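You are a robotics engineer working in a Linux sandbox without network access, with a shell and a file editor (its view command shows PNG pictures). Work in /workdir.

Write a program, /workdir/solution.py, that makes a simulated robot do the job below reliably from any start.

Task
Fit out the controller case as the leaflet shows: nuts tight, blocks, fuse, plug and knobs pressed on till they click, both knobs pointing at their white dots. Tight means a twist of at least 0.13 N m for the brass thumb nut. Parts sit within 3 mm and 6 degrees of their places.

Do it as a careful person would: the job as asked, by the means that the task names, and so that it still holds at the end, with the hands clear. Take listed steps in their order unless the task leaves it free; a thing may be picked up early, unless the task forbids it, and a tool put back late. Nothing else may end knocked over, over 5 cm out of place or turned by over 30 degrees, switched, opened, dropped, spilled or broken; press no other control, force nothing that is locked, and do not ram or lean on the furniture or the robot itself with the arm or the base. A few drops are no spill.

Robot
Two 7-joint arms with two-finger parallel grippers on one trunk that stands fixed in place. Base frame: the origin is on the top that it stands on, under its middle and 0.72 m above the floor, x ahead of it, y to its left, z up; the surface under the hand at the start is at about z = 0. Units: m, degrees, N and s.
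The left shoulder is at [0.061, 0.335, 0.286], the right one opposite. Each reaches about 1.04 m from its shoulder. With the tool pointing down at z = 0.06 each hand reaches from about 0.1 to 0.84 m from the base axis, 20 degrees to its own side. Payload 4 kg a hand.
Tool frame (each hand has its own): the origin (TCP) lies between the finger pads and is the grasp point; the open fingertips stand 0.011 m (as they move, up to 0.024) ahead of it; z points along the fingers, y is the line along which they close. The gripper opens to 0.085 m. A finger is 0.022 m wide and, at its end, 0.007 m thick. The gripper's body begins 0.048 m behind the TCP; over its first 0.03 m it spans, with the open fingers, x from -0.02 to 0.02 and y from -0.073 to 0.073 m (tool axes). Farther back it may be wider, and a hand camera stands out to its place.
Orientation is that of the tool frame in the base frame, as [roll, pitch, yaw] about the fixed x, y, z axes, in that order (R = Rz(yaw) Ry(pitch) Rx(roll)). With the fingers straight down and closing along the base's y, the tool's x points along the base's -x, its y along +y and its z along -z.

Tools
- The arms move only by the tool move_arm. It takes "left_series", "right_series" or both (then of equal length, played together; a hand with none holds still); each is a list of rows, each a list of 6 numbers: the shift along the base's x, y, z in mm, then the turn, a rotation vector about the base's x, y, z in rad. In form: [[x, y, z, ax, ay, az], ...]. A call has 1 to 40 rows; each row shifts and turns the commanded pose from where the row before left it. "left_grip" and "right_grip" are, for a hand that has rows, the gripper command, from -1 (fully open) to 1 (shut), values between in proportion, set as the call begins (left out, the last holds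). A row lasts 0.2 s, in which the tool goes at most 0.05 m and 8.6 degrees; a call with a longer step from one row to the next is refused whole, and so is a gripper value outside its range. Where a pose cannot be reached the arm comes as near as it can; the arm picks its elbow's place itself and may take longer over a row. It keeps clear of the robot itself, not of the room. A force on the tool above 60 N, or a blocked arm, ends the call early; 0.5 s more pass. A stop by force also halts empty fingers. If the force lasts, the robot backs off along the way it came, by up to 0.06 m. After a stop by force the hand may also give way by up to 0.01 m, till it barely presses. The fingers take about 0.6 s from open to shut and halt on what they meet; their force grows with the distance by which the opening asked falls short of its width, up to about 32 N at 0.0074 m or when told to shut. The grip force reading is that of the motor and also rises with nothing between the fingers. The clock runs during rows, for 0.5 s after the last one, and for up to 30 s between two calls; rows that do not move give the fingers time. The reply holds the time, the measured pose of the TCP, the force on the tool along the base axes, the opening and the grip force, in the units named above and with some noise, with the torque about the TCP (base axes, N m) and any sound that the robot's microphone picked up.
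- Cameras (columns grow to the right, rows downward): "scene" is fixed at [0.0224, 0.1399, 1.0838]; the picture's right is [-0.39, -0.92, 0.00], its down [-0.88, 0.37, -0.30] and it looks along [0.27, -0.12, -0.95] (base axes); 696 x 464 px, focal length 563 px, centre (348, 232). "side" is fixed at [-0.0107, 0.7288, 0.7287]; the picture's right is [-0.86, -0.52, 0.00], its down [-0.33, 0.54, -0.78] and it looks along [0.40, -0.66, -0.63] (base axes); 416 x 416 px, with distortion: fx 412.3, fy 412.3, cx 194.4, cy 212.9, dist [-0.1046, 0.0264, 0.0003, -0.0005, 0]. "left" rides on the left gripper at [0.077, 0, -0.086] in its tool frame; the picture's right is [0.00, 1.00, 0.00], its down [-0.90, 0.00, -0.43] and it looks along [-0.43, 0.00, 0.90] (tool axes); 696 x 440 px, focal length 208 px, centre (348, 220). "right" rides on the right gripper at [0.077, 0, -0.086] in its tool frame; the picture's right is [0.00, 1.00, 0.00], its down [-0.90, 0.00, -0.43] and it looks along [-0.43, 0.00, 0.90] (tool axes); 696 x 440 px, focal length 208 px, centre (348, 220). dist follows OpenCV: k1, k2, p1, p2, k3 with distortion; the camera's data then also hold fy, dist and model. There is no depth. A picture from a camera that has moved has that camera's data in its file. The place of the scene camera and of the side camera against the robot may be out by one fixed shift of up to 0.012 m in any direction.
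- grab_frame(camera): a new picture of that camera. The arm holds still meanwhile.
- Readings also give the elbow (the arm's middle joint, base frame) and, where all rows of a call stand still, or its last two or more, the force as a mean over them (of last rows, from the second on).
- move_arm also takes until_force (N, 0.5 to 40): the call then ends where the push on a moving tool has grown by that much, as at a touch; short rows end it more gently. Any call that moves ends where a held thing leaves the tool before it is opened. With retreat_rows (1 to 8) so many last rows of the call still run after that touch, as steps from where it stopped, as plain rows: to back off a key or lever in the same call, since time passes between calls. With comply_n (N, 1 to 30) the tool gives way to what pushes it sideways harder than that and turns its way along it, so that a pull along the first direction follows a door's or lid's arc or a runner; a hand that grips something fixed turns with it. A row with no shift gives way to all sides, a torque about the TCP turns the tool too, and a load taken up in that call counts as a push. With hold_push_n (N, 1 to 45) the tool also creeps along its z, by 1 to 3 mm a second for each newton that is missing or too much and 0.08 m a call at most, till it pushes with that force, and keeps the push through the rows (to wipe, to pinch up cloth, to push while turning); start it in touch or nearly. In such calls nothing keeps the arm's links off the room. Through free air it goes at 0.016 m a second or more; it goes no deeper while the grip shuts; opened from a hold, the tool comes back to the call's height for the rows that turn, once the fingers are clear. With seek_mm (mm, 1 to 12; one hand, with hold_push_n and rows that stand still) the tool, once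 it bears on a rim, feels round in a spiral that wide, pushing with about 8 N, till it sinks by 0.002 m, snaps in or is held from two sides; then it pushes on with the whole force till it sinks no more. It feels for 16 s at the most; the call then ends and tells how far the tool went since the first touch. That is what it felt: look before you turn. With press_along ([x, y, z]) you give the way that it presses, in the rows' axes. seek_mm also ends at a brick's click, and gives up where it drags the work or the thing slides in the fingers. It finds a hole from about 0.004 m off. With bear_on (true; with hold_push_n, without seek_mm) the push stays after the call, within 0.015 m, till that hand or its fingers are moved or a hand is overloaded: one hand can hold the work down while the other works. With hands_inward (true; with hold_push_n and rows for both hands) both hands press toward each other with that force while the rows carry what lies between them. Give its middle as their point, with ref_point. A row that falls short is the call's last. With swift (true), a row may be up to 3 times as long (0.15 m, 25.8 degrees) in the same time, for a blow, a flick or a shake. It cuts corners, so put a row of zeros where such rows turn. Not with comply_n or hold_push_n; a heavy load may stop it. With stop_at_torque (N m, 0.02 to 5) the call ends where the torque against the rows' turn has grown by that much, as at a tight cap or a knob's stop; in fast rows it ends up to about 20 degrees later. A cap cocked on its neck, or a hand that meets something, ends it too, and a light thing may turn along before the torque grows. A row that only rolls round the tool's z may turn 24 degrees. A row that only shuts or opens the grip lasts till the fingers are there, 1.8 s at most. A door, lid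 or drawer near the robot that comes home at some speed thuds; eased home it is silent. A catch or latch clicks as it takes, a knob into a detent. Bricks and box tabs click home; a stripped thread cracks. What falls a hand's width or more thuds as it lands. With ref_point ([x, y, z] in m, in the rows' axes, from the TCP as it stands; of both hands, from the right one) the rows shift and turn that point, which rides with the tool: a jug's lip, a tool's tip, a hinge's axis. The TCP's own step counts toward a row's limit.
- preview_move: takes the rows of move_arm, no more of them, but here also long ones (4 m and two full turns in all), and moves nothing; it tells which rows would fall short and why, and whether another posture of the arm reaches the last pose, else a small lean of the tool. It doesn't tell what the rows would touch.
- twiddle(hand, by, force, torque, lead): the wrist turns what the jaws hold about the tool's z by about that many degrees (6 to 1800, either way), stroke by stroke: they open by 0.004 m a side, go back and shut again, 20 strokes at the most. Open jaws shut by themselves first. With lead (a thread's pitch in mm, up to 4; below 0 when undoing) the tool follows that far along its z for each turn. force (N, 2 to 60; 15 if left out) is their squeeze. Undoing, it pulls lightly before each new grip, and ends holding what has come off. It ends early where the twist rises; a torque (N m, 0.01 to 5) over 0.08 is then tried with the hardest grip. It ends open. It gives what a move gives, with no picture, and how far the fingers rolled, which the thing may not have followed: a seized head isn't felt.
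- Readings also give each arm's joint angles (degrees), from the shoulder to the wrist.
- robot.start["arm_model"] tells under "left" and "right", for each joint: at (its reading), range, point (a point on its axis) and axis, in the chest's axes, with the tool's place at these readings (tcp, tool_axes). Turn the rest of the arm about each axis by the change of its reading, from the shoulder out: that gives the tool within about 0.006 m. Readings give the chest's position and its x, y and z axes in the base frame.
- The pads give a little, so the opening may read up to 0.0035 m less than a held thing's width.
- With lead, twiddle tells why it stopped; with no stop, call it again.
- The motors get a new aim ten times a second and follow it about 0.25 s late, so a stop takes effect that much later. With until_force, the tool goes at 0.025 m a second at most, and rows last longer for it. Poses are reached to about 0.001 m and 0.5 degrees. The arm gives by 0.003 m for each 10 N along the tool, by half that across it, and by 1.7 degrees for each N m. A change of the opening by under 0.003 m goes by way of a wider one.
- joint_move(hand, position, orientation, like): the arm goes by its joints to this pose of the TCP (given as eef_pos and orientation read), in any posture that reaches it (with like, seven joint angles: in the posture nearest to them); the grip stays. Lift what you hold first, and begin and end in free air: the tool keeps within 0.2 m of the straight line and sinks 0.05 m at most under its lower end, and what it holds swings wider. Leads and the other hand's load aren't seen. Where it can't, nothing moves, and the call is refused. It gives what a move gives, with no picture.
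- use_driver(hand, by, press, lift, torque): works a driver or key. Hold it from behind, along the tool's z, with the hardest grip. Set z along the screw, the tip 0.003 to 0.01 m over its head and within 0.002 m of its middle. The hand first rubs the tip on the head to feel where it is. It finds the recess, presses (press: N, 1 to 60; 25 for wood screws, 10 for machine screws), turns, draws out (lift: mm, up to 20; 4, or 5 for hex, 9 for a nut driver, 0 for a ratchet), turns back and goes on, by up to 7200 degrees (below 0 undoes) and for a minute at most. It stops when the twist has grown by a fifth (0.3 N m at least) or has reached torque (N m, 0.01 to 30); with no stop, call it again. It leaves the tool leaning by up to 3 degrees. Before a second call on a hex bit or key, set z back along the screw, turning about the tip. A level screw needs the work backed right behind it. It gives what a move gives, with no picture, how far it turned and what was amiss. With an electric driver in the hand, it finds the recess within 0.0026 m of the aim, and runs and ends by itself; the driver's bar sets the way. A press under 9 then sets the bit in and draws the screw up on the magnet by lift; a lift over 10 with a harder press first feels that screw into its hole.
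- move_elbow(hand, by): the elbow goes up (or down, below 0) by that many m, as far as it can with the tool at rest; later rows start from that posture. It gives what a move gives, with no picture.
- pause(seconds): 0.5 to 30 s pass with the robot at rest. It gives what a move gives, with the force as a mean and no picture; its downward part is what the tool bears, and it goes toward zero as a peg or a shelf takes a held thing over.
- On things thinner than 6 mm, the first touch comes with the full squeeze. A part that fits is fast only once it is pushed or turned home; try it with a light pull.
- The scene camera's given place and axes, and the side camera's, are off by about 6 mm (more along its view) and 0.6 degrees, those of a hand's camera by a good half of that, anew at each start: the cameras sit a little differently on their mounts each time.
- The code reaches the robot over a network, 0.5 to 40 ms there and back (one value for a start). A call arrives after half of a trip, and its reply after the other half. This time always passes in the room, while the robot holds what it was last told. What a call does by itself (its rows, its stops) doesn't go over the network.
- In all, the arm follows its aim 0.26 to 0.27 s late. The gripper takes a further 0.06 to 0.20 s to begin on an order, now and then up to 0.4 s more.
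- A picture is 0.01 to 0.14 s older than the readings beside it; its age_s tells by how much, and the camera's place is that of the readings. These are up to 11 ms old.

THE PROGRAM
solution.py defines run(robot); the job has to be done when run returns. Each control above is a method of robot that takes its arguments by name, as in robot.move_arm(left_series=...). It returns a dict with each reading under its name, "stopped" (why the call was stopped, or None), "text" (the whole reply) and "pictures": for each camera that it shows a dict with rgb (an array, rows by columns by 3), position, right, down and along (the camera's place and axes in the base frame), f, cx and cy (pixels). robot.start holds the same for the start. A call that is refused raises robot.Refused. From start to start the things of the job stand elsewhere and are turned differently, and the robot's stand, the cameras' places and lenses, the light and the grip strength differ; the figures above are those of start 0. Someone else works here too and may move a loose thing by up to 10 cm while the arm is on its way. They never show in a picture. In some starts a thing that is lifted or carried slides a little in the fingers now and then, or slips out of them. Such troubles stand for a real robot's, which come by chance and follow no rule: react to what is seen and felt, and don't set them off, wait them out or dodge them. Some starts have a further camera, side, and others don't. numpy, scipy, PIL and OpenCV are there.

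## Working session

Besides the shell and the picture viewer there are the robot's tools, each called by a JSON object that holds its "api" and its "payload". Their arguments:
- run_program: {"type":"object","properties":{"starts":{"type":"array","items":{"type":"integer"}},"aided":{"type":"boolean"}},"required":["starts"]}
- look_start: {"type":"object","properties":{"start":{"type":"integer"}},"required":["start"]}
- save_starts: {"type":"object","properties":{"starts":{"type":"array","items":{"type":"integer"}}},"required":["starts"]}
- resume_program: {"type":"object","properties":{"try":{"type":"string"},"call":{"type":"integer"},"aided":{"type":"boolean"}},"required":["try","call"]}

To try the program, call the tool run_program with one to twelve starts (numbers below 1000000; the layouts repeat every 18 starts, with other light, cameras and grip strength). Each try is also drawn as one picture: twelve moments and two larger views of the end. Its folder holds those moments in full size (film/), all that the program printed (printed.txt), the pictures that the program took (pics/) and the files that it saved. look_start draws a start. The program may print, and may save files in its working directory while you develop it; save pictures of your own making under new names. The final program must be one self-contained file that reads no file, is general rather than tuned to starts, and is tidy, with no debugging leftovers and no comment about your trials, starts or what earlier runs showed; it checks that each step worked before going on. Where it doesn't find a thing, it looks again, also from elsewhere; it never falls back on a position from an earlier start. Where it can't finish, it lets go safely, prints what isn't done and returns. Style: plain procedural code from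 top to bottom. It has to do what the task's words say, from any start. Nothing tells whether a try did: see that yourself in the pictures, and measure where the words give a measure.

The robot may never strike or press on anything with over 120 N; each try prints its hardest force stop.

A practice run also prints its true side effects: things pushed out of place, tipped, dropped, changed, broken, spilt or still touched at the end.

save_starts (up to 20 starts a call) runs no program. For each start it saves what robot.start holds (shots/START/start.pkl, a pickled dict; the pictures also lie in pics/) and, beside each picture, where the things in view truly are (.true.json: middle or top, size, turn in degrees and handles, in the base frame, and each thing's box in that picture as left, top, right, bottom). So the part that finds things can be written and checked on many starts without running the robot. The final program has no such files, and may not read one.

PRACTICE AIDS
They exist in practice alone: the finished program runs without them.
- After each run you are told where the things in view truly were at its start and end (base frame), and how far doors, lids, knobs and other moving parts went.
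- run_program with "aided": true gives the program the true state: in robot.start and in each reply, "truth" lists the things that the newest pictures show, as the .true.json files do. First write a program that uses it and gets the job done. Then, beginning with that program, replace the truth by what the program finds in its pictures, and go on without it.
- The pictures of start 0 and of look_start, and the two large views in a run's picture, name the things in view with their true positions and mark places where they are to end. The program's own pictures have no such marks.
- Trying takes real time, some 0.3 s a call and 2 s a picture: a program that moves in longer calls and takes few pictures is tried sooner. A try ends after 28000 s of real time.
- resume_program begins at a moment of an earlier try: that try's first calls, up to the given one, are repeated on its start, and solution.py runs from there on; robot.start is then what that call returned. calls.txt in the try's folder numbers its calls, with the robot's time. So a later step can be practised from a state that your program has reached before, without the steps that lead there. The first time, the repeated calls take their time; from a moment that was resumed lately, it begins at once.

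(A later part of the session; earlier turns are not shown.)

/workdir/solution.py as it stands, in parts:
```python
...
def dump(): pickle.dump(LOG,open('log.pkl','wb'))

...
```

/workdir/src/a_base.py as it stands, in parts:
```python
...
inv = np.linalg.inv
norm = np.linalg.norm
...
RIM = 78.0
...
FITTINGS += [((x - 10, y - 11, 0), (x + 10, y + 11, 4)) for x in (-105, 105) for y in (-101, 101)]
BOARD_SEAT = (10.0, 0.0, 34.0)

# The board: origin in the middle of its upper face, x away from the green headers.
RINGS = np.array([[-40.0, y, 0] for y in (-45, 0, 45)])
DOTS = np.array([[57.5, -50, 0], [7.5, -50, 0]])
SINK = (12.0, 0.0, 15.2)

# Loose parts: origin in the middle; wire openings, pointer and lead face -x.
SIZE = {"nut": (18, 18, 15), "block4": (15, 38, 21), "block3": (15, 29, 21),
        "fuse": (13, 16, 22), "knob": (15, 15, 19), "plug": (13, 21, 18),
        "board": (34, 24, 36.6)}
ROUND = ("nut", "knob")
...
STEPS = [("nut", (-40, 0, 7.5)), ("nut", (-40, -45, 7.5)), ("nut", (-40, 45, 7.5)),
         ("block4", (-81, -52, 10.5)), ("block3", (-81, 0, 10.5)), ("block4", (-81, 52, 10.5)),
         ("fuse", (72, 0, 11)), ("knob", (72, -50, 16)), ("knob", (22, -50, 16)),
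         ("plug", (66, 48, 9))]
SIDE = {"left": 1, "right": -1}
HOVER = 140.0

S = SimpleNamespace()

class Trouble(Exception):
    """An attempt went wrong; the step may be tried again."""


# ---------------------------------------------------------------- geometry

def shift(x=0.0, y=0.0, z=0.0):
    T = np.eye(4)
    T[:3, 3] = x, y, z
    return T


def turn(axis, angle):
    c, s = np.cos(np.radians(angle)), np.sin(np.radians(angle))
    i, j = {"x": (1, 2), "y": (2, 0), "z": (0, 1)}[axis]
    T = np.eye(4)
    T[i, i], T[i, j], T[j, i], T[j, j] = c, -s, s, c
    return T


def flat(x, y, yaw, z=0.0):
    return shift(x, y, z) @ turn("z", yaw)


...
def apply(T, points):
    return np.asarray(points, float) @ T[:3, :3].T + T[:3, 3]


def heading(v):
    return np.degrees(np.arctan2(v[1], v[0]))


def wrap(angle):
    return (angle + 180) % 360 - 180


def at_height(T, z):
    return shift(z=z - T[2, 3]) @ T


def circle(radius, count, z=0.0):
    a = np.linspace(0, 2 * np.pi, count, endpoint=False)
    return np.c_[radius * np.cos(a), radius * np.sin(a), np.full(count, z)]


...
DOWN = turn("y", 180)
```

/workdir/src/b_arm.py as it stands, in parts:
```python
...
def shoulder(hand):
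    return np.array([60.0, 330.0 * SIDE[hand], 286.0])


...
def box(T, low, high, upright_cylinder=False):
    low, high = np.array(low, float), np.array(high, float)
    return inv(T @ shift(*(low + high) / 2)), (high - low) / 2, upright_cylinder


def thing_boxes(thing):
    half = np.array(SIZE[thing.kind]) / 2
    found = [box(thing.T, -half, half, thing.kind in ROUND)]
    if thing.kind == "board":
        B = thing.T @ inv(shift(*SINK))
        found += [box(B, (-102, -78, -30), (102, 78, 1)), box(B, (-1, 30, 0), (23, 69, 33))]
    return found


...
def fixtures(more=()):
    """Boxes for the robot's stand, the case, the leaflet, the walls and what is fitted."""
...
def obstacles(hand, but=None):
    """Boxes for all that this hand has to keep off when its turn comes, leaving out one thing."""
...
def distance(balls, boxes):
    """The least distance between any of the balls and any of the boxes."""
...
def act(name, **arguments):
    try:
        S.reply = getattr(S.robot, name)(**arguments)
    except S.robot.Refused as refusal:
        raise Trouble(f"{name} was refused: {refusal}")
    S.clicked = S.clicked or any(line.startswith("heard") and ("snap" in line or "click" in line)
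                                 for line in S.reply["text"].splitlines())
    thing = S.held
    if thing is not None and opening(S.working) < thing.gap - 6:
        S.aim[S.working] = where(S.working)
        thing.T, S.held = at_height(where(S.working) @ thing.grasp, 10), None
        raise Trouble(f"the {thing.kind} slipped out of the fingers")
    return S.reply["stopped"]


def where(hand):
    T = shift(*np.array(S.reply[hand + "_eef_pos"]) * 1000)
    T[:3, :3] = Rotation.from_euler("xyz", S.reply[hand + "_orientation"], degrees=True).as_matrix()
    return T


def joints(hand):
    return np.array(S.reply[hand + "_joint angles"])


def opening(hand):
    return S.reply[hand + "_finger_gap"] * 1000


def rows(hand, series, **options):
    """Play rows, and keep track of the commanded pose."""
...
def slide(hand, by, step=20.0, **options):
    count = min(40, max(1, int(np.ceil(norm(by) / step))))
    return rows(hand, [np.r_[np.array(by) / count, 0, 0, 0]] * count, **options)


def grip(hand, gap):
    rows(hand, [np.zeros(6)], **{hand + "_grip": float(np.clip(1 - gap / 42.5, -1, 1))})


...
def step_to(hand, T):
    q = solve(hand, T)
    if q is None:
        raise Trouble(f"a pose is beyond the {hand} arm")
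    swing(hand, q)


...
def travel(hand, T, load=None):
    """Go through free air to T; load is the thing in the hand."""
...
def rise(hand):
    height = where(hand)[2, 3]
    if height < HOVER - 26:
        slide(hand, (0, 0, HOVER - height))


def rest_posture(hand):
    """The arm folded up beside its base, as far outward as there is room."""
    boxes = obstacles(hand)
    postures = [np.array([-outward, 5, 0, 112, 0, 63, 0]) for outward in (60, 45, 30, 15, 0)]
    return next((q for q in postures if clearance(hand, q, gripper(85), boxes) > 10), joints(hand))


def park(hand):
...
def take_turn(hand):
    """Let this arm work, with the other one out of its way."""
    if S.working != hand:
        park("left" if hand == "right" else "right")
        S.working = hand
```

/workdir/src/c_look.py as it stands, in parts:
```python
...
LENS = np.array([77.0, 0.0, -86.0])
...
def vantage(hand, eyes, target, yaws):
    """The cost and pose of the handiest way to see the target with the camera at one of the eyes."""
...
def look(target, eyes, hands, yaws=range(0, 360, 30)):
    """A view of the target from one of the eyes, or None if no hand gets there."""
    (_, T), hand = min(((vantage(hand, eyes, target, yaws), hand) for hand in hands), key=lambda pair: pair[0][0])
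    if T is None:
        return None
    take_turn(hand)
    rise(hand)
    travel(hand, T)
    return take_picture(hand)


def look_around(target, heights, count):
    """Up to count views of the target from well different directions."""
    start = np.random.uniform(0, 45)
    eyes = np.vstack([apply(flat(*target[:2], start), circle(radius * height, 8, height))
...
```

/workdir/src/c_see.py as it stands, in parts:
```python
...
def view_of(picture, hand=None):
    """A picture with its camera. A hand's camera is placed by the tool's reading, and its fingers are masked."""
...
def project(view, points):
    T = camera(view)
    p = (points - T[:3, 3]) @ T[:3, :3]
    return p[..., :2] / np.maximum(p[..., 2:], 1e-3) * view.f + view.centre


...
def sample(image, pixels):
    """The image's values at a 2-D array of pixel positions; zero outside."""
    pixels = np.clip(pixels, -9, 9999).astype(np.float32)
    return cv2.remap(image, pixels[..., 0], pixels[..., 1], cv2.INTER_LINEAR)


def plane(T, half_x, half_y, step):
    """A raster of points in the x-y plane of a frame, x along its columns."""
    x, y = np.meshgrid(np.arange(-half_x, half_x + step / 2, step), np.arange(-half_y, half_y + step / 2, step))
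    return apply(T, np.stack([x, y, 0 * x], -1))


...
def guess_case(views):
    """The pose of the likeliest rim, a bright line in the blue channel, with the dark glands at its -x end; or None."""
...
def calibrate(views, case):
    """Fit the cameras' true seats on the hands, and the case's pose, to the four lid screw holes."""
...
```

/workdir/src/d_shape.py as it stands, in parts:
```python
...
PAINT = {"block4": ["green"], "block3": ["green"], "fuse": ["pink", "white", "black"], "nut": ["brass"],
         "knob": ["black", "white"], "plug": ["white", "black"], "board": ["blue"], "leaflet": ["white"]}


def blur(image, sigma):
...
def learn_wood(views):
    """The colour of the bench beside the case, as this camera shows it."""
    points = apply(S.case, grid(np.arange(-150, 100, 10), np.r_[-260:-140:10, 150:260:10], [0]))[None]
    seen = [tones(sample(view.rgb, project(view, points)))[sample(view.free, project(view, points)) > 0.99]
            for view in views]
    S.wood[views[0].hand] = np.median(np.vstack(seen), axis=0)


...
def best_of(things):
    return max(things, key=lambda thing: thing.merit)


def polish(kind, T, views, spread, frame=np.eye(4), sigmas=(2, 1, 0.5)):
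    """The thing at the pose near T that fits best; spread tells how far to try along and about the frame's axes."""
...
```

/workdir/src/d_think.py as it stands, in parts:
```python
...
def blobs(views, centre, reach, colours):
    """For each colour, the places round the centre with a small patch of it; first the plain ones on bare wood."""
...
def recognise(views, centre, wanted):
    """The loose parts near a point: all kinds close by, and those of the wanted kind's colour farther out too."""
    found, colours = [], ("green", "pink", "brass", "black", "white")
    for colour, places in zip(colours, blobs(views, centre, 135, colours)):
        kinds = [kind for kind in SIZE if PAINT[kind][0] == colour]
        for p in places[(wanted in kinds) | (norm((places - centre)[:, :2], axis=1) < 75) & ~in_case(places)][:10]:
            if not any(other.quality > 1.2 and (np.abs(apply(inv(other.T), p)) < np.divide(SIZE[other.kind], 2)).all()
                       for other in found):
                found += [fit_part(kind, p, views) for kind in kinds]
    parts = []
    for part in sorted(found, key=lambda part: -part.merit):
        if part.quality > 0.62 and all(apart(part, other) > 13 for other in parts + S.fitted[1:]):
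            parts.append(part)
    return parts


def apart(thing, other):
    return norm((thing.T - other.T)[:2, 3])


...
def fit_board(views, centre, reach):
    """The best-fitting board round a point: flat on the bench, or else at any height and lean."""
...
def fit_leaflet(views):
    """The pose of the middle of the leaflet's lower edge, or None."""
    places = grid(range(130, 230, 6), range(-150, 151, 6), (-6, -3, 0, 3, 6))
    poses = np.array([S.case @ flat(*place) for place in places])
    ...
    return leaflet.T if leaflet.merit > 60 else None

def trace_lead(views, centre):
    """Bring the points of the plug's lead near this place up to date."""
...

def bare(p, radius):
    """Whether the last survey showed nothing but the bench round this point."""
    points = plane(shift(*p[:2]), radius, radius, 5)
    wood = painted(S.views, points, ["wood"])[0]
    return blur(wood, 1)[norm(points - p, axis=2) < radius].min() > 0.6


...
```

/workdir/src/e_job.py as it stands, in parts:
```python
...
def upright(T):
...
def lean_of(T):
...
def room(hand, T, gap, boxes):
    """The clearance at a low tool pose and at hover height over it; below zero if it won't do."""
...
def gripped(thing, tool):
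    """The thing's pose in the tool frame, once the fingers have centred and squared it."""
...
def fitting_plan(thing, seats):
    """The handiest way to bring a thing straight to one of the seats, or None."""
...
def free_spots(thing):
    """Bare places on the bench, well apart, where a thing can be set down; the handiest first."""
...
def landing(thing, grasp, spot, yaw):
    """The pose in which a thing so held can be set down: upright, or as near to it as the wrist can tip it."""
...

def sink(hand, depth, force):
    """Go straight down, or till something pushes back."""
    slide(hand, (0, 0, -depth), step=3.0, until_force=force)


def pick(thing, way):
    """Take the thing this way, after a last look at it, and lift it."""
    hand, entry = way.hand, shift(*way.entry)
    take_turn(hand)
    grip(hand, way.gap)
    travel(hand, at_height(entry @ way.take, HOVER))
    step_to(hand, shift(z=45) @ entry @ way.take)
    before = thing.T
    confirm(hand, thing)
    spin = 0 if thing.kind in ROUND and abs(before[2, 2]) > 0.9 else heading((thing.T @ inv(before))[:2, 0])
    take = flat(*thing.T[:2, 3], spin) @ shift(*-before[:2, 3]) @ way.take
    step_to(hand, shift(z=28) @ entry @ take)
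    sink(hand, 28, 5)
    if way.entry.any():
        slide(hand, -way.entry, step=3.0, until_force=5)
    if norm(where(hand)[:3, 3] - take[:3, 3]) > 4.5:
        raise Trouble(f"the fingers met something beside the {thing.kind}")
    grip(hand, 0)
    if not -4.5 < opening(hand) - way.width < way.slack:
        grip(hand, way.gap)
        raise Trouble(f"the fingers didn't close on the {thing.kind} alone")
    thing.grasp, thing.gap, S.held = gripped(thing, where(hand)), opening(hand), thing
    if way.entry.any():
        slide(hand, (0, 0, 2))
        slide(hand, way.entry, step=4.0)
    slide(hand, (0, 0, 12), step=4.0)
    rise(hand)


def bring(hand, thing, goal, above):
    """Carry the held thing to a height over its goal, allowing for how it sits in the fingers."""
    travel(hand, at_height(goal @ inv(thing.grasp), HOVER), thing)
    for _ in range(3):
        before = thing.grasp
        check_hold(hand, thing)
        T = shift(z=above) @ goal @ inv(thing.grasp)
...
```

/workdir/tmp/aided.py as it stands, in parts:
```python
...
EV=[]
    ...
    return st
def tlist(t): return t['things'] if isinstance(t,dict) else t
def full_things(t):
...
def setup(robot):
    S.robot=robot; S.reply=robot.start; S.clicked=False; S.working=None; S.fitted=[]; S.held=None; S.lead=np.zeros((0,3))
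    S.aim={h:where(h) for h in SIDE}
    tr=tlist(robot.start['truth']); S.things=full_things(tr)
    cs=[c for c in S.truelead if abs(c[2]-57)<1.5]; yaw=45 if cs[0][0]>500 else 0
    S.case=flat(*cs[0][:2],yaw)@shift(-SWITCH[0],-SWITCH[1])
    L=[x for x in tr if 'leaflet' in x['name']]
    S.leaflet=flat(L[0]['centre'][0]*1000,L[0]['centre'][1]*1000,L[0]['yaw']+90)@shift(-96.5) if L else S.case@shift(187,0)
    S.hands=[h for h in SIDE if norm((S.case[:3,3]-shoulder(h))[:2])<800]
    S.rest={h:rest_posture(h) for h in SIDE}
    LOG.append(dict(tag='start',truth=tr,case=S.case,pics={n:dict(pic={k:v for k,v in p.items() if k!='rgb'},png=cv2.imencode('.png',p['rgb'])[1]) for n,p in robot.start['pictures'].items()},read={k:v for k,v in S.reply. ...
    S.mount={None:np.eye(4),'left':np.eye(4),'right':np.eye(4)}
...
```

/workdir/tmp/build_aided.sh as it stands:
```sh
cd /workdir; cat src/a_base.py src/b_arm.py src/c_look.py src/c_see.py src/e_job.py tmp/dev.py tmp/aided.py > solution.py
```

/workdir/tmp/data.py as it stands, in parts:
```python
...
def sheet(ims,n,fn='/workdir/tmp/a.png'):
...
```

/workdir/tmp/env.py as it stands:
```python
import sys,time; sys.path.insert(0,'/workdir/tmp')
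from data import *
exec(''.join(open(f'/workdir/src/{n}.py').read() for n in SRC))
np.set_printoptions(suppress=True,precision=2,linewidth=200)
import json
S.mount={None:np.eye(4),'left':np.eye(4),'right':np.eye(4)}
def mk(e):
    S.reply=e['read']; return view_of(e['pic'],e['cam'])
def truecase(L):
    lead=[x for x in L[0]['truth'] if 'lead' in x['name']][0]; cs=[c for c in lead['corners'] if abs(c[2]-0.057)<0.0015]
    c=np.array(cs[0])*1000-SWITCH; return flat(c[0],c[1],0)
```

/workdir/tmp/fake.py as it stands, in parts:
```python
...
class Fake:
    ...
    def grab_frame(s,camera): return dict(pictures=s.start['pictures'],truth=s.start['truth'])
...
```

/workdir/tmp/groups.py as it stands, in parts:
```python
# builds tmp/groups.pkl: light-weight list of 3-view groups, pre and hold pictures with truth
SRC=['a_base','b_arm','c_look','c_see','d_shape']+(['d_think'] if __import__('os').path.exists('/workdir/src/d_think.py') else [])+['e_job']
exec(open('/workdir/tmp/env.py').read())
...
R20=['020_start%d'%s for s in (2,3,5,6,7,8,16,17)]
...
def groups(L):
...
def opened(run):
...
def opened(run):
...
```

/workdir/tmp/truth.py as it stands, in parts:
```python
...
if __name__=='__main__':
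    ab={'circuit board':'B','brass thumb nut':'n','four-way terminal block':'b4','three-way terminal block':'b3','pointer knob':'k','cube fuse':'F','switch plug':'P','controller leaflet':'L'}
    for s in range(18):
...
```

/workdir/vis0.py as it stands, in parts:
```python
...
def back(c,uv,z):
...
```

```bash
cd /workdir; export OMP_NUM_THREADS=1 OPENBLAS_NUM_THREADS=1; cat > tmp/t11.py <<'E'
exec(open('/workdir/tmp/groups.py').read())
cv2.setNumThreads(1)
ims=[]
for run in R20:
    L=opened(run); vs=[mk(e) for e in L[1:] if e['tag']=='board']
    T0=S.case@shift(*BOARD_SEAT)@shift(*SINK)
    fs=[polish('board',T0,vs,(1,1,1,0,0,0.5)) for _ in range(2)]
    for f in fs: print(run[9:],len(vs),(inv(T0)@f.T)[:3,3],round(heading((inv(T0)@f.T)[:2,0]),2),round(f.quality,2),end=' | ')
    print()
    B=f.T@inv(shift(*SINK)); v=vs[-1]
    im=sample(v.rgb,project(v,plane(B,105,80,0.5))).astype(np.uint8)
    for d in DOTS: cv2.circle(im,(int((d[0]+105)*2),int((d[1]+80)*2)),9,(255,0,255),1)
    ims.append(im)
sheet(ims,4)
E
python tmp/t11.py
```

```text
2 3 [ 0.62 -0.27 -0.1 ] 0.04 1.66 | 2 3 [ 0.62 -0.31 -0.15] 0.04 1.66 | 
3 3 [0.01 0.06 0.03] 0.05 1.64 | 3 3 [-0.01  0.09 -0.  ] 0.05 1.64 | 
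5 3 [-0.58 -0.64  0.45] 0.0 1.58 | 5 3 [-0.57 -0.64  0.41] -0.01 1.58 | 
6 3 [ 0.23 -0.93 -0.18] -0.0 1.72 | 6 3 [ 0.22 -0.91 -0.18] 0.0 1.72 | 
7 3 [ 0.47  0.56 -0.02] -0.05 1.59 | 7 3 [ 0.47  0.56 -0.01] -0.07 1.59 | 
8 3 [ 0.26 -0.28 -0.18] -0.17 1.66 | 8 3 [ 0.27 -0.29 -0.17] -0.14 1.66 | 
16 3 [-0.43 -0.64  0.08] -0.02 1.62 | 16 3 [-0.42 -0.67  0.06] -0.03 1.62 | 
17 3 [-0.39 -0.32  0.17] 0.11 1.72 | 17 3 [-0.37 -0.33  0.22] 0.1 1.72 | 
```

View /workdir/tmp/a.png

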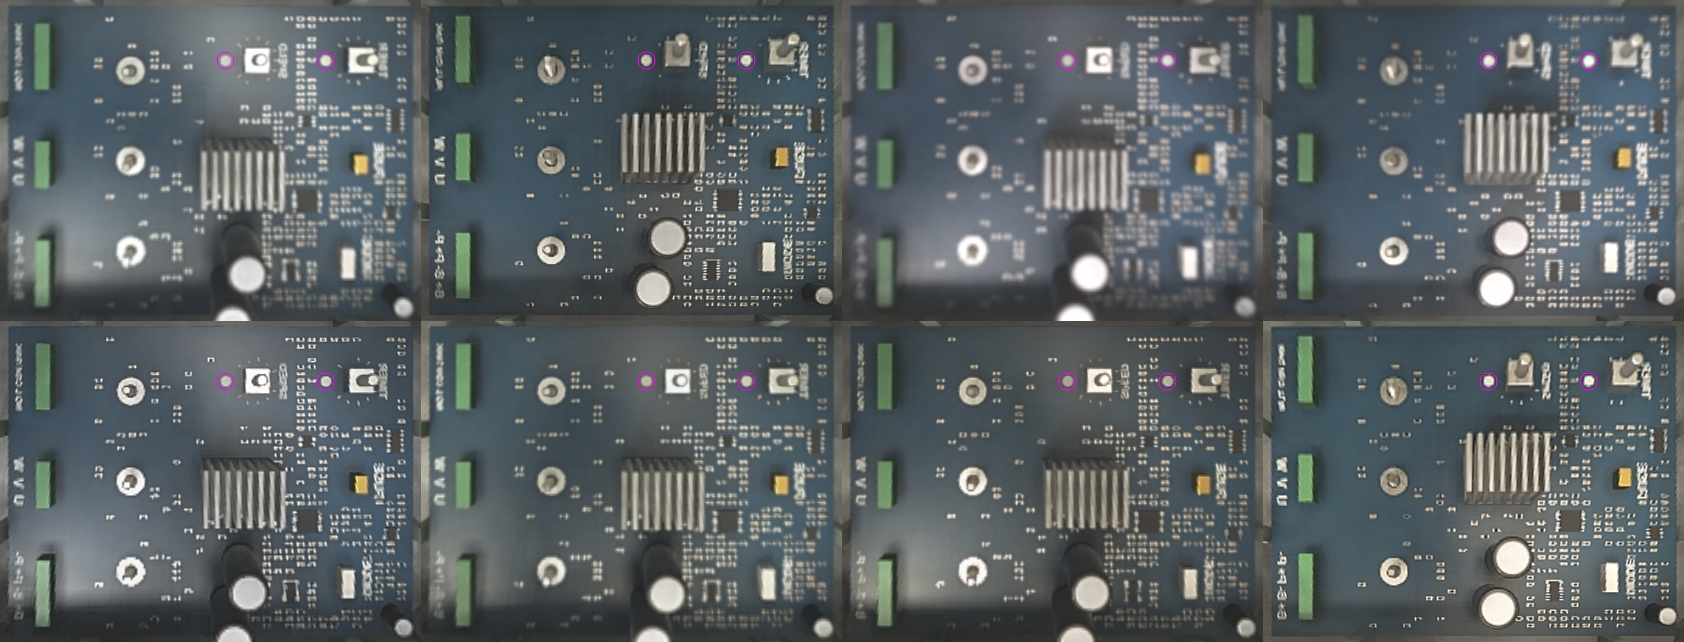

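```bash
cd /workdir; python - <<'E'
def sub(p,old,new):
    s=open(p).read(); assert s.count(old)==1,(p,old,s.count(old)); open(p,'w').write(s.replace(old,new))
# the board's own components as obstacles
sub('src/a_base.py','''SINK = (12.0, 0.0, 15.2)
''','''SINK = (12.0, 0.0, 15.2)
COMPONENTS = [((-102, -78, -30), (102, 78, 1)), ((-1, 30, 0), (23, 69, 33)), ((86, 62, 0), (94, 70, 12)),
              ((66, -56, 0), (78, -44, 7)), ((16, -56, 0), (28, -44, 7)), ((69, -4, 0), (75, 4, 7)),
              ((63, 41, 0), (69, 55, 7)), ((-84, -68, 0), (-78, -36, 7)), ((-84, -11, 0), (-78, 11, 7)),
              ((-84, 36, 0), (-78, 68, 7))]
''')
sub('src/b_arm.py','''        B = thing.T @ inv(shift(*SINK))
        found += [box(B, (-102, -78, -30), (102, 78, 1)), box(B, (-1, 30, 0), (23, 69, 33))]
''','''        found += [box(thing.T @ inv(shift(*SINK)), low, high) for low, high in COMPONENTS]
''')
sub('src/b_arm.py','''        thing.T, S.held = at_height(where(S.working) @ thing.grasp, 10), None
''','''        thing.T, S.held = at_height(where(S.working) @ thing.grasp, 10), None
        grip(S.working, thing.gap)
''')
sub('src/d_think.py','''        if part.quality > 0.62 and all(apart(part, other) > 13 for other in parts + S.fitted[1:]):
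''','''        alone = all(apart(part, other) > 13 for other in parts + S.fitted[1:])
        if part.quality > 0.62 and alone and distance(np.r_[part.T[:3, 3], 2][None], fixtures()) > 0:
''')
sub('src/c_look.py','''    take_turn(hand)
    rise(hand)
    travel(hand, T)
    return take_picture(hand)
''','''    try:
        take_turn(hand)
        rise(hand)
        travel(hand, T)
    except Trouble as trouble:
        print(f"looking: {trouble}")
        return None
    return take_picture(hand)
''')
p='src/e_job.py'; s=open(p).read()
a=s.index('def sink(')
s=s[:a]+'''def sink(hand, depth, force):
    """Go straight down, or till something pushes back."""
    slide(hand, (0, 0, -depth), step=3.0, until_force=force)


def confirm(hand, thing):
    """Take a last look at a thing from just above it."""
    view = take_picture(hand)
    seen = polish(thing.kind, thing.T, [view], (1.5, 1.5, 0, 0, 0, 3))
    if seen.quality < 0.6 * thing.quality or apart(seen, thing) > 3:
        raise Trouble(f"the {thing.kind} isn't where it was")
    thing.T = pointing(seen.T, view)[0] if thing.kind == "knob" and upright(seen.T) else seen.T


def pick(thing, way):
    """Take the thing this way and lift it."""
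    hand, entry = way.hand, shift(*way.entry)
    take_turn(hand)
    grip(hand, way.gap)
    travel(hand, at_height(entry @ way.take, HOVER))
    step_to(hand, shift(z=45) @ entry @ way.take)
    before = thing.T
    confirm(hand, thing)
    spin = heading((thing.T @ inv(before))[:2, 0])
    if thing.kind in ROUND and abs(before[2, 2]) > 0.9:
        if thing.kind == "knob" and upright(before) and abs(spin) > 15:
            raise Trouble("the knob points elsewhere than it seemed to")
        spin = 0
    take = flat(*thing.T[:2, 3], spin) @ shift(*-before[:2, 3]) @ way.take
    step_to(hand, shift(z=28) @ entry @ take)
    sink(hand, 28, 5)
    if way.entry.any():
        slide(hand, -way.entry, step=3.0, until_force=5)
    if norm(where(hand)[:3, 3] - take[:3, 3]) > 4.5:
        raise Trouble(f"the fingers met something beside the {thing.kind}")
    grip(hand, 0)
    if not -4.5 < opening(hand) - way.width < way.slack:
        grip(hand, way.gap)
        raise Trouble(f"the fingers didn't close on the {thing.kind} alone")
    thing.grasp, thing.gap, S.held = gripped(thing, where(hand)), opening(hand), thing
    if way.entry.any():
        slide(hand, (0, 0, 2))
        slide(hand, way.entry, step=4.0)
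    if slide(hand, (0, 0, 20), step=4.0, until_force=12):
        let_go(hand, thing)
        raise Trouble(f"the {thing.kind} doesn't come free")
    rise(hand)


def check_hold(hand, thing):
    """See whether the held thing has slid; a small slide, which shows across the line of sight, is allowed for."""
    tool = where(hand)
    seen = polish(thing.kind, tool @ thing.grasp, [take_picture(hand)], (1.5, 0, 1.5, 0, 2.5, 0), tool)
    now, sight = inv(tool) @ seen.T, thing.grasp[:3, 3] - LENS
    across = np.cross((0, -1, 0), sight) / norm(sight)
    slid = across @ (now - thing.grasp)[:3, 3] / (across @ -tool[2, :3])
    tipped = np.degrees(Rotation.from_matrix((now @ inv(thing.grasp))[:3, :3]).magnitude())
    if seen.quality < 0.45 or abs(slid) > 5 or tipped > (15 if thing.kind == "nut" else 7):
        raise Trouble(f"the {thing.kind} has shifted in the fingers")
    if abs(slid) > 1.5:
        thing.grasp = shift(*-slid * tool[2, :3]) @ thing.grasp


def bring(hand, thing, goal, above):
    """Carry the held thing to a height over its goal."""
    travel(hand, at_height(goal @ inv(thing.grasp), HOVER), thing)
    step_to(hand, shift(z=above) @ goal @ inv(thing.grasp))


def let_go(hand, thing):
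    thing.T, S.held = where(hand) @ thing.grasp, None
    grip(hand, thing.gap + 9)
    slide(hand, (0, 0, 30), step=8.0)
    rise(hand)


def set_down(hand, thing, goal):
    bring(hand, thing, goal, 16)
    sink(hand, 22, 3)
    let_go(hand, thing)


def recover():
    """After a mishap: raise the hand, and put down what it holds."""
    hand, thing = S.working, S.held
    S.aim[hand] = where(hand)
    rise(hand)
    if thing is not None:
        boxes, now = obstacles(hand, thing), heading(where(hand)[:2, 1]) - 90
        for spot, yaw in itertools.product(free_spots(thing), (0, 45, -45, 90, -90, 135, -135, 180)):
            goal = landing(thing, thing.grasp, spot, now + yaw)
            put = goal @ inv(thing.grasp)
            if room(hand, shift(z=8) @ put, thing.gap + 10, boxes) > 5:
                return set_down(hand, thing, goal)
        raise Trouble(f"there is no room to put the {thing.kind} down")


# ---------------------------------------------------------------- fitting

def over_seat(hand, thing, seat):
    return (where(hand) @ thing.grasp)[2, 3] - seat[2, 3]


def offer(hand, thing, seat, above):
    """Hold the part a little over its seat, allowing for how it sits in the fingers."""
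    bring(hand, thing, seat, above + 10)
    check_hold(hand, thing)
    step_to(hand, shift(z=above) @ seat @ inv(thing.grasp))


def feel_in(hand, force, reach):
    """Feel round for the hole, and push the held part into it."""
    down = {} if lean_of(where(hand)) < 3 else {"press_along": [0, 0, -1]}
    rows(hand, [np.zeros(6)] * 2, hold_push_n=force, seek_mm=reach, **down)


def lay_board(hand, thing, seat):
    offer(hand, thing, seat, 20)
    sink(hand, 26, 7)
    if over_seat(hand, thing, seat) > 3:
        feel_in(hand, 7, 4)
    if over_seat(hand, thing, seat) > 4:
        raise Trouble("the board doesn't go over the studs")
    let_go(hand, thing)


def start_nut(hand, thing, seat):
    """Set a nut on its stud and turn it till the thread holds."""
    offer(hand, thing, seat, 17)
    sink(hand, 17, 3)
    if over_seat(hand, thing, seat) > 6:
        feel_in(hand, 5, 3)
    T = where(hand) @ thing.grasp
    if norm(T[:2, 3] - seat[:2, 3]) > 3:
        raise Trouble("the nut came down beside its stud")
    count = int(min(40, (165 - SIDE[hand] * joints(hand)[6]) / 8))
    rows(hand, [[0, 0, 0, 0, 0, -np.radians(8)]] * count, hold_push_n=4,
         ref_point=((T - where(hand))[:3, 3] / 1000).tolist())
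    if slide(hand, (0, 0, 6), step=1.0, until_force=4) is None:
        raise Trouble("the nut's thread didn't take")
    thing.T, S.held = where(hand) @ thing.grasp, None
    grip(hand, 28)


def tighten(hand, thing, seat):
    """Twiddle a started nut down till it resists with the torque."""
    step_to(hand, flat(*thing.T[:2, 3], heading(where(hand)[:2, 1]) - 90, seat[2, 3] + 26) @ DOWN)
    for _ in range(6):
        stopped = act("twiddle", hand=hand, by=1800, lead=0.8, torque=TIGHT)
        S.aim[hand] = where(hand)
        if stopped:
            break
    slide(hand, (0, 0, 30), step=8.0)
    rise(hand)
    if not stopped or "torque" not in stopped:
        raise Trouble("the nut didn't come tight")


def press_on(hand, thing, seat):
    """Press a block, the fuse, a knob or the plug on till it clicks."""
    above = 20 if thing.kind == "knob" else 15
    offer(hand, thing, seat, above)
    S.clicked = False
    sink(hand, above + 7, 12)
    if not S.clicked:
        slide(hand, (0, 0, 3))
        feel_in(hand, 16, 3)
    if not S.clicked:
        raise Trouble(f"the {thing.kind} didn't click home")
    let_go(hand, thing)


def set_pointer(hand, thing, seat):
    """Turn a fitted knob till it points at its dot."""
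    for _ in range(8):
        put = seat @ inv(thing.grasp)
        step_to(hand, shift(z=35) @ put)
        T, match = pointing(seat, take_picture(hand))
        error = heading((inv(seat) @ T)[:2, 0])
        if match < 0.75 or abs(error) < 3:
            break
        step_to(hand, shift(z=20) @ put)
        sink(hand, 19, 5)
        grip(hand, 12)
        rows(hand, [[0, 0, 0, 0, 0, -np.radians(np.clip(error, -30, 30)) / 6]] * 6,
             ref_point=((seat - where(hand))[:3, 3] / 1000).tolist())
        grip(hand, 24)
        slide(hand, (0, 0, 25), step=8.0)
    rise(hand)
    if match < 0.75 or abs(error) > 5:
        raise Trouble("the knob doesn't point at its dot")


def check_seat(thing, seat):
    """See that a part sits at its seat, and note just where."""
    views = look_around(seat[:3, 3], (260,) if thing.kind == "board" else (230,), 3 if thing.kind == "board" else 2)
    if not views:
        raise Trouble(f"the {thing.kind} can't be seen at its seat")
    seen = polish(thing.kind, seat, views, (1, 1, 1.5, 0, 0, 0 if thing.kind in ROUND else 1))
    off = inv(seat) @ seen.T
    if seen.quality < 0.6 or norm(off[:3, 3]) > 2.7 or abs(heading(off[:2, 0])) > 5:
        raise Trouble(f"the {thing.kind} doesn't sit right")
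    thing.T = seen.T


def fit(kind, seat):
    """Fetch a part of this kind and fit it at its seat."""
    yaws = {"nut": range(0, 360, 15), "block4": (0, 180), "block3": (0, 180), "fuse": (0, 180)}.get(kind, (0,))
    seats = [seat @ turn("z", yaw) for yaw in yaws]
    for _ in range(12):
        try:
            recover()
            thing = locate(kind)
            plan = fitting_plan(thing, seats)
            staging = staging_plan(thing, seats) if plan is None or plan[0] > 900 else None
            if staging is not None and (plan is None or staging[0] < 900):
                _, way, goal = staging
                pick(thing, way)
                set_down(way.hand, thing, goal)
                continue
            if plan is None:
                raise Trouble(f"no hand can take the {kind} where it lies")
            _, way, goal = plan
            pick(thing, way)
            {"board": lay_board, "nut": start_nut}.get(kind, press_on)(way.hand, thing, goal)
            if kind == "nut":
                tighten(way.hand, thing, goal)
            if kind == "knob":
                set_pointer(way.hand, thing, goal)
            check_seat(thing, goal)
            S.things = [other for other in S.things if other is not thing]
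            S.fitted.append(thing)
            return
        except Trouble as trouble:
            print(f"{kind}: {trouble}")
    raise Failure(f"the {kind} couldn't be fitted")
'''
open(p,'w').write(s)
sub('src/a_base.py','''    """An attempt went wrong; the step may be tried again."""
''','''    """An attempt went wrong; the step may be tried again."""


class Failure(Exception):
    """The job can't be finished."""
''')
sub('src/a_base.py','HOVER = 140.0\n','HOVER = 140.0\nTIGHT = 0.18\n')
open('src/d_where.py','w').write('''

# ---------------------------------------------------------------- finding the work

def case_views(hand):
    """Views of the case from three heights, with the wrist turned both ways."""
    take_turn(hand)
    middle, yaw = apply(S.case, (0, 0, RIM)), heading(S.case[:2, 0])
    first = min((1, -1), key=lambda s: vantage(hand, [apply(S.case, (0, -20 * s, 290))], middle, [yaw + 90 * s])[0])
    eyes = [(-60, -40, 400), (0, -20, 290), (0, -45, 226)]
    views = [look(middle, [apply(S.case, (x, y * s, z))], [hand], [yaw + 90 * s])
             for s, order in ((first, eyes), (-first, eyes[::-1])) for x, y, z in order]
    return [view for view in views if view]


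def find_case():
    """Find the case, and calibrate on it the camera of each hand that reaches it."""
    views = [view_of(S.robot.start["pictures"][name], name if name in SIDE else None) for name in ("scene", *SIDE)]
    for y in (0, -300, 300, -150, 150):
        S.case = guess_case(views)
        views = []
        if S.case is not None:
            S.rest = {hand: rest_posture(hand) for hand in SIDE}
            near = [hand for hand in SIDE if norm((S.case[:3, 3] - shoulder(hand))[:2]) < 800]
            shots = {hand: case_views(hand) for hand in near}
            S.hands = [hand for hand in near if len(shots[hand]) > 3]
            views = [view for hand in S.hands for view in shots[hand]]
            case = calibrate(views, S.case) if views else None
            if case is not None:
                S.case = case
                for hand in S.hands:
                    learn_wood(shots[hand])
                return views
        S.mount.update(left=np.eye(4), right=np.eye(4))
        S.hands = list(SIDE)
        views += look_around(np.array([400.0, y, RIM]), (450,), 2)
        views.append(view_of(S.robot.grab_frame(camera="scene")["pictures"]["scene"]))
    raise Failure("the case wasn't found")


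def survey(spots):
    """Look over the bench at these places round the case, and note where parts may lie."""
    views = [view for spot in spots for view in look_around(apply(S.case, (*spot, 0)), (340,), 1)]
    S.views = views + S.views * (not S.fitted)
    if S.leaflet is None:
        S.leaflet = fit_leaflet(S.views)
    if not S.fitted:
        S.things = [thing for thing in S.things if thing.kind != "board"] + [fit_board(S.views, S.case[:3, 3], 700)]
    S.hints = {colour: list(places[:6]) for colour, places in zip(COLOURS, blobs(S.views, S.case[:3, 3], 540, COLOURS))}


def inspect(p, kind):
    """Look closely at a place and bring what is known of it up to date; gives the part of this kind there, or None."""
    views = look_around(p, (290,) if kind == "board" else (215, 280), 3)
    if len(views) < 2:
        found = []
    elif kind == "board":
        found = [board for board in [fit_board(views, p, 300)] if board.quality > 0.8]
    else:
        found = recognise(views, p, kind)
        trace_lead(views, p)
    S.hints = {colour: [q for q in places if norm((q - p)[:2]) > 30] for colour, places in S.hints.items()}
    S.things = found + [thing for thing in S.things if norm(thing.T[:2, 3] - p[:2]) > 40
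                        and all(apart(thing, other) > 13 for other in found)]
    there = [thing for thing in found if thing.kind == kind and norm(thing.T[:2, 3] - p[:2]) < 40]
    return best_of(there) if there else None


def locate(kind):
    """A loose part of this kind, just looked at from all sides."""
    for _ in range(4):
        for _ in range(8):
            known = sorted((thing for thing in S.things if thing.kind == kind),
                           key=lambda thing: norm((thing.T - where(S.working))[:2, 3]) - 300 * min(thing.quality, 1))
            places = [thing.T[:3, 3] for thing in known] + S.hints.get(PAINT[kind][0], [])
            thing = inspect(places[0], kind) if places else None
            if thing is not None:
                return thing
        survey(BENCH + [(-60, 0), (60, 0), (120, -230), (-100, 380)])
    raise Failure(f"no {kind} is to be seen")
''')
sub('src/d_think.py','''    found, colours = [], ("green", "pink", "brass", "black", "white")
    for colour, places in zip(colours, blobs(views, centre, 135, colours)):
''','''    found = []
    for colour, places in zip(COLOURS, blobs(views, centre, 135, COLOURS)):
''')
sub('src/d_shape.py','''"board": ["blue"], "leaflet": ["white"]}
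''','''"board": ["blue"], "leaflet": ["white"]}
COLOURS = ("green", "pink", "brass", "black", "white")
''')
sub('src/a_base.py','BOARD_SEAT = (10.0, 0.0, 34.0)\n','BOARD_SEAT = (10.0, 0.0, 34.0)\nBENCH = [(-30, -270), (-250, -220), (-290, 20), (-130, 230), (100, 230)]\n')
open('src/f_main.py','w').write('''

# ---------------------------------------------------------------- the job

def run(robot):
    vars(S).update(robot=robot, reply=robot.start, clicked=False, working=None, held=None, case=None, leaflet=None,
                   things=[], fitted=[], lead=np.zeros((0, 3)), wood={},
                   mount={name: np.eye(4) for name in (None, *SIDE)})
    S.aim = {hand: where(hand) for hand in SIDE}
    S.rest = {hand: joints(hand) for hand in SIDE}
    try:
        S.views = find_case()
        survey(BENCH)
        board = S.case @ shift(*BOARD_SEAT)
        fit("board", board @ shift(*SINK))
        for kind, place in STEPS:
            if kind != "nut" and S.fitted[-1].kind == "nut":
                check_seat(S.fitted[0], board @ shift(*SINK))
                board = S.fitted[0].T @ inv(shift(*SINK))
            fit(kind, board @ shift(*place))
        print("The case is fitted out.")
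    except (Failure, Trouble) as failure:
        steps = ["board"] + [kind for kind, _ in STEPS]
        print(f"Stopped because {failure}. Not fitted: {', '.join(steps[len(S.fitted):])}.")
    for step in ([recover] if S.held else []) + [lambda: park("left"), lambda: park("right")]:
        try:
            step()
        except Trouble as trouble:
            print(f"Clearing away: {trouble}.")
''')
open('tmp/devlog.py','w').write('''

# ---- dev logging
import pickle,time,sys,traceback,builtins
KIND={'circuit board':'board','brass thumb nut':'nut','four-way terminal block':'block4','three-way terminal block':'block3','pointer knob':'knob','cube fuse':'fuse','switch plug':'plug'}
LOG=[];EV=[]
def ev(*a):
    EV.append(f"{S.reply['time_s']:.0f} "+' '.join(str(np.round(x,2).tolist()) if isinstance(x,(float,np.ndarray,np.floating)) else str(x) for x in a))
def print(*a):
    ev('PRINT',*a); builtins.print(f"{S.reply['time_s']:.0f}",*[str(x)[:90] for x in a])
_act=act
def act(name,**k):
    st=_act(name,**k); h=k.get('hand') or ('left' if 'left_series' in k else 'right')
    heard=[l for l in S.reply['text'].splitlines() if l.startswith('heard')]
    if st or heard or name=='twiddle' or 'hold_push_n' in k:
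        ev('   ',name,{a:b for a,b in k.items() if 'series' not in a and a not in('position','orientation','like','hand','ref_point')},'->',str(st)[:60],heard,where(h)[:3,3].round(1),'F',np.array(S.reply[h+'_ft_force']),'gap',round(opening(h),1))
    return st
def tlist(t): return [] if t is None else t['things'] if isinstance(t,dict) else t
def take_picture(hand):
    act('pause',seconds=0.5); r=S.robot.grab_frame(camera=hand); p=r['pictures'][hand]
    f=sys._getframe(1); names=[]
    while f: names.append(f.f_code.co_name); f=f.f_back
    tag=next((n for n in names if n in('case_views','survey','inspect','confirm','check_hold','check_seat','set_pointer','find_case')),'?')
    LOG.append(dict(tag={'case_views':'cal'}.get(tag,tag),t=S.reply['time_s'],cam=hand,pic={k:v for k,v in p.items() if k!='rgb'},png=cv2.imencode('.png',p['rgb'])[1],truth=r.get('truth'),
        read={k:v for k,v in S.reply.items() if k not in('pictures','text','truth','arm_model')},held=None if S.held is None else (S.held.kind,S.held.grasp.copy(),S.held.gap),
        things=[(t.kind,t.T.copy(),t.quality) for t in S.things],fitted=[(t.kind,t.T.copy()) for t in S.fitted],lead=S.lead.copy()))
    return view_of(p,hand)
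def vs(t):
    c=[x for e in LOG[-3:] for x in tlist(e.get('truth')) if KIND.get(x['name'])==t.kind][::-1]
    s=f"{t.kind}{t.T[:3,3].round().astype(int).tolist()} y{heading(t.T[:2,0]):.0f} t{np.degrees(np.arccos(np.clip(t.T[2,2],-1,1))):.0f} q{t.quality:.2f}"
    if not c: return s
    p=apply(t.T,(-12*(t.kind=='board'),0,0)); x=min(c,key=lambda x:norm(np.array(x['centre'])*1000-p))
    d=p-np.array(x['centre'])*1000; dy=wrap(heading(t.T[:2,0])-x['yaw']-90)
    if t.kind in('block4','block3','fuse'): dy=wrap(2*dy)/2
    return s+f" (err {d.round(1).tolist()} {0 if t.kind=='nut' else dy:.0f} tilt {x['tilt']:.0f})"
_inspect=inspect
def inspect(p,kind):
    n=len(LOG); old=list(S.things); t=_inspect(p,kind)
    for e in LOG[n:]: e['group']=n; e['target']=p.copy(); e['tag']='side '+kind
    ev('inspect',kind,p.round(),f'#{n}+{len(LOG)-n}','->',t and vs(t),'| others:',[vs(o) for o in S.things if o is not t and not any(o is x for x in old) and ('err' not in vs(o) or o.quality<1)]); return t
_polish=polish
def polish(*a,**k):
    S.last=_polish(*a,**k); return S.last
def wrapped(name):
    f=globals()[name]
    def g(*a):
        t=[x for x in a if hasattr(x,'kind')][0]; T0=t.T if S.held is None else where(S.working)@t.grasp
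        if name=='check_seat': T0=a[1]
        try: return f(*a)
        finally:
            F=where(S.working) if name=='check_hold' else np.eye(4); x=''
            if name=='check_hold': x=f"pitch {Rotation.from_matrix((inv(F)@S.last.T@inv(T0)@F)[:3,:3]).as_rotvec(degrees=True)[1]:.1f} believed "+vs(SimpleNamespace(kind=t.kind,T=F@t.grasp,quality=0)).split('(')[-1]
            if name=='confirm' and t.kind=='knob': x='final '+vs(t).split('(')[-1]
            ev(name,f'#{len(LOG)-1}',S.working,f'lean {lean_of(where(S.working)):.0f}',vs(S.last),'moved',(F[:3,:3].T@(S.last.T-T0)[:3,3]).round(1),x)
    globals()[name]=g
for _n in('confirm','check_hold','check_seat'): wrapped(_n)
_pointing=pointing
def pointing(T,view):
    r=_pointing(T,view); ev('pointing',vs(SimpleNamespace(kind='knob',T=r[0],quality=r[1]))); return r
_survey=survey
def survey(spots):
    if 'case' not in LOG[0]: LOG[0].update(case=S.case,mount=dict(S.mount),hands=S.hands,rest=S.rest,wood=S.wood); ev('case',S.case[:2,3],heading(S.case[:2,0]),S.hands,len(S.views))
    _survey(spots); LOG[0]['leaflet']=S.leaflet; ev('survey',len(S.views),'leaflet',None if S.leaflet is None else S.leaflet[:2,3].round())
_staging=staging_plan
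def staging_plan(thing,seats):
    r=_staging(thing,seats); ev('staging',r and (round(r[0]),r[1].hand,round(lean_of(r[1].take)),r[2][:3,3].round().tolist(),round(r[2][2,2],1))); return r
_fitting=fit
def fit(kind,seat):
    ev('== fit',kind); _fitting(kind,seat)
_run=run
def run(robot):
    t0=time.time(); LOG.append(dict(tag='start',truth=robot.start.get('truth'),pics={n:dict(pic={k:v for k,v in p.items() if k!='rgb'},png=cv2.imencode('.png',p['rgb'])[1]) for n,p in robot.start['pictures'].items()},read={k:v for k,v in robot.start.items() if k not in('pictures','text','truth','arm_model')}))
    try: _run(robot)
    except Exception: EV.append(traceback.format_exc()); builtins.print(traceback.format_exc()[-400:])
    finally:
        pickle.dump(LOG,open('log.pkl','wb')); open('ev.txt','w').write('\\n'.join(EV)); builtins.print('wall',round(time.time()-t0))
''')
open('tmp/build.sh','w').write('''cd /workdir; cat src/a_base.py src/b_arm.py src/c_look.py src/c_see.py src/d_shape.py src/d_think.py src/d_where.py src/e_job.py src/f_main.py > solution.py
[ "$1" = dev ] && cat tmp/devlog.py >> solution.py
python -c "exec(open('/workdir/solution.py').read())"
''')
E
sh tmp/build.sh dev; cat > tmp/t_plan.py <<'E'
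import sys,pickle,time; sys.path.insert(0,'/workdir/tmp')
exec(''.join(open(f'/workdir/src/{n}.py').read() for n in 'a_base b_arm c_look c_see d_shape d_think d_where e_job'.split()))
from truth import things
from fake import Fake
KIND={'circuit board':'board','brass thumb nut':'nut','four-way terminal block':'block4','three-way terminal block':'block3','pointer knob':'knob','cube fuse':'fuse','switch plug':'plug'}
src=open('/workdir/tmp/aided.py').read()
exec(src[src.index('def tlist'):src.index('TAG=')]); exec(src[src.index('def bare'):src.index('    LOG.append(dict(tag=\'start\'')])
def take_picture(h): return SimpleNamespace(hand=h,given=where(h)@shift(*LENS))
for n in map(int,sys.argv[1:]):
    setup(Fake(n,globals())); S.mount={None:np.eye(4),'left':np.eye(4),'right':np.eye(4)}; lf=S.leaflet; S.leaflet=None; th=S.things; S.things=[]
    out=[str([len(case_views(h)) for h in S.hands]),str([len(look_around(apply(S.case,(*p,0)),(340,),1)) for p in BENCH]).replace(', ','')]; S.leaflet=lf; S.things=th
    S.board=S.case@shift(*BOARD_SEAT); t0=time.time()
    for kind,place in [('board',SINK)]+STEPS:
        seat=S.board@shift(*place); seats=[seat@turn('z',y) for y in {"nut": range(0, 360, 15), "block4": (0, 180), "block3": (0, 180), "fuse": (0, 180)}.get(kind, (0,))]
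        thing=min([t for t in S.things if t.kind==kind],key=lambda t:norm(t.T[:3,3]-S.case[:3,3]))
        nv=len(look_around(thing.T[:3,3],(215,280),3))
        p=fitting_plan(thing,seats)
        if p is None:
            st=staging_plan(thing,seats)
            if st: out.append(f"[{st[1].hand[0]}{lean_of(st[1].take):.0f} {st[2][0,3]:.0f},{st[2][1,3]:.0f},{st[2][2,2]:.1f}]"); thing.T=st[2]; p=fitting_plan(thing,seats)
        thing.T=seat; n2=len(look_around(seat[:3,3],(230,),2))
        out.append(f"{kind[:2]}{'' if nv==3 else '!%d'%nv}{'' if n2==2 else '?%d'%n2}:"+('NONE' if p is None else f"{p[1].hand[0]}{lean_of(p[1].take):.0f}/{lean_of(p[2]@inv(p[1].grasp)):.0f}"+(f"g{p[1].gap-p[1].width}" if p[1].gap-p[1].width<20 else '')))
        S.things = [other for other in S.things if other is not thing]; S.fitted.append(thing)
    print(n,' '.join(out),round(time.time()-t0),flush=True)
E
export OMP_NUM_THREADS=1 OPENBLAS_NUM_THREADS=1; (python tmp/t_plan.py 0 1 2 3 4 5 6 7 8 > tmp/o1.txt 2>&1 & python tmp/t_plan.py 9 10 11 12 13 14 15 16 17 > tmp/o2.txt 2>&1; wait); cat tmp/o1.txt tmp/o2.txt
```

```text
0 [6, 6] [11111] bo:r0/0 nu:r0/0 nu:l0/0 nu:r0/0 bl:r0/0 [r30 334,191,1.0] bl:r0/0 bl:r0/0 fu:l15/15 kn:r0/0 kn:l0/0 pl:r0/0 10
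1 [6] [11111] bo:r15/15 nu:r0/0 nu:r0/0 nu:r0/0 bl:r0/0g12 bl:r0/0 bl:r0/0 [r45 879,-576,1.0] fu:r30/30 kn:r15/15 kn:r0/0 pl:r0/0 6
2 [6, 6] [11111] bo:r0/0 nu:r0/0 nu:r0/0 nu:l0/0 bl:r0/0 bl:l0/0 bl:r0/0 fu:r15/15 kn:l0/0 kn:l0/0 pl:r0/0 8
3 [6, 6] [11111] bo:r0/0 nu:r0/0 nu:r0/0 nu:r0/0 bl:r0/0 bl:r0/0 bl:r0/0g12 fu:r30/30 kn:l0/0 kn:l0/0 pl:r0/0 8
4 [6, 6] [11111] bo:r0/0 nu:r0/0 nu:r0/0 [r15 314,191,1.0] nu:r0/0 bl:r0/0 bl:r0/0 bl:l30/30 fu:l0/0 kn:l0/0 kn:l0/0 [r0 434,191,1.0] pl:r0/0 11
5 [6, 6] [11111] bo:l0/0 nu:r0/0 nu:r0/0 [r15 314,191,1.0] nu:r0/0 bl:r0/0 bl:r0/0 bl:r0/0 fu:r15/15 kn:l0/0 kn:l0/0 pl:r0/0 11
6 [6, 6] [11111] bo:l0/0 nu:r0/0 nu:r0/0 nu:l0/0 bl:r0/0 bl:r0/0 bl:r0/0 fu:r15/15 kn:r0/0 kn:r0/0 pl:l30/30g12 8
7 [6, 6] [11111] bo:r15/15 nu:r0/0 nu:r0/0 [r15 374,191,1.0] nu:r0/0 bl:r30/30g12 bl:r0/0 bl:r0/0g7 fu:r0/0 kn:l0/0 kn:l15/15 [l45 454,191,1.0] pl:r0/0 13
8 [6, 6] [11111] bo:l0/0 nu:r0/0 nu:r0/0 nu:r0/0 bl:r0/0 bl:r0/0 bl:r0/0 fu:r30/30 kn:r0/0 kn:l0/0 pl:r15/29 9
9 [4, 6] [11111] bo:r0/0 nu:r0/0 nu:r0/0 nu:r0/0 bl:r0/0 bl:r15/15 bl:l15/15 [r45 314,-469,1.0] fu:r0/0 kn:r0/0 kn:r0/0 [r15 434,-109,1.0] pl:r0/0 10
looking: no free way for the right arm
looking: no free way for the right arm
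looking: no free way for the right arm
looking: no free way for the right arm
looking: no free way for the right arm
looking: no free way for the right arm
looking: no free way for the right arm
looking: no free way for the right arm
looking: no free way for the right arm
looking: no free way for the right arm
looking: no free way for the right arm
looking: no free way for the right arm
looking: no free way for the right arm
looking: no free way for the right arm
10 [6, 6] [11111] bo:r15/15 nu:r0/0 nu:r0/0 [r45 184,191,1.0] nu:r0/0 bl:r0/0 bl:r0/0 bl:r0/0 fu?0:l15/15 kn!0?0:l0/0 kn!0?0:l0/0 pl!0?0:r30/30g12 115
11 [6, 6] [11011] bo:l0/0 nu:r0/0 nu:r0/0 [r45 294,291,1.0] nu:r0/0 bl:r0/0 bl:r0/0 bl:r0/0 fu:l0/0 kn:r0/0 kn:r0/0 pl:r15/15 9
12 [6, 6] [11111] bo:r0/0 nu:l0/0 nu:r0/0 nu:l0/0 bl:r0/0 bl:r0/0g12 bl:r0/0 fu:r15/15 kn:r0/0 kn:l0/0 [r15 434,191,1.0] pl:r0/0 7
13 [6, 6] [11111] bo:r0/0 nu:r0/0 nu:l0/0 nu:r0/0 bl:r15/15 bl:r0/0 bl:r0/0 fu:l0/0 kn:r0/0 kn:l0/0 pl:r0/0 7
14 [6, 6] [11111] bo:r0/0 nu:l0/0 [r15 354,191,1.0] nu:r0/0 [r15 354,191,1.0] nu:r0/0 bl:r0/0 bl:r0/0 bl:r30/30 fu:l30/30 kn:r0/0 kn:r0/0 [r0 434,191,1.0] pl:r0/0 13
15 [6, 6] [11111] bo:r15/15 nu:r0/0 nu:r0/0 nu:r0/0 [r15 384,-59,1.0] bl:l0/0 bl:l0/0 bl:r0/0 fu:r0/0 kn:r0/0 kn:r0/0 pl:r0/0 9
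16 [6, 6] [11111] bo:r0/0 nu:r0/0 nu:r0/0 [r15 314,191,1.0] nu:r0/0 bl:r0/0g12 bl:r0/0 bl:r15/15 fu:l0/0 kn:l0/0 kn:l0/0 pl:r0/0 10
17 [6, 6] [11111] bo:r0/0 nu:r0/0 nu:r0/0 nu:r0/0 bl:l0/0 bl:l0/0 bl:r0/0 fu:r15/15 kn:r0/0g7 kn:r0/0 [r0 404,-59,1.0] pl:r0/0 9
```

```bash
cd /workdir; export OMP_NUM_THREADS=1 OPENBLAS_NUM_THREADS=1; sed 's/^for n in map/_tr=travel\ndef travel(h,T,l=None):\n    try: _tr(h,T,l)\n    except Trouble:\n        b=obstacles(h); g=gripper(opening(h)); print(h,joints(h).round(),where(h)[:3,3],S.rest,solve(h,T),S.working,[round(clearance(h,q,g,b)) for q in np.linspace(joints(h),solve(h,T),20)],joints("left").round()); sys.exit()\nfor n in map/' tmp/t_plan.py > tmp/t12.py; python tmp/t12.py 10
```

```text
10 [6, 6] [11111] bo:r15/15 nu:r0/0 nu:r0/0 [r45 184,191,1.0] nu:r0/0 bl:r0/0 bl:r0/0 bl:r0/0 fu:l15/15 kn:l0/0 kn:l0/0 pl:r30/30g12 9
```

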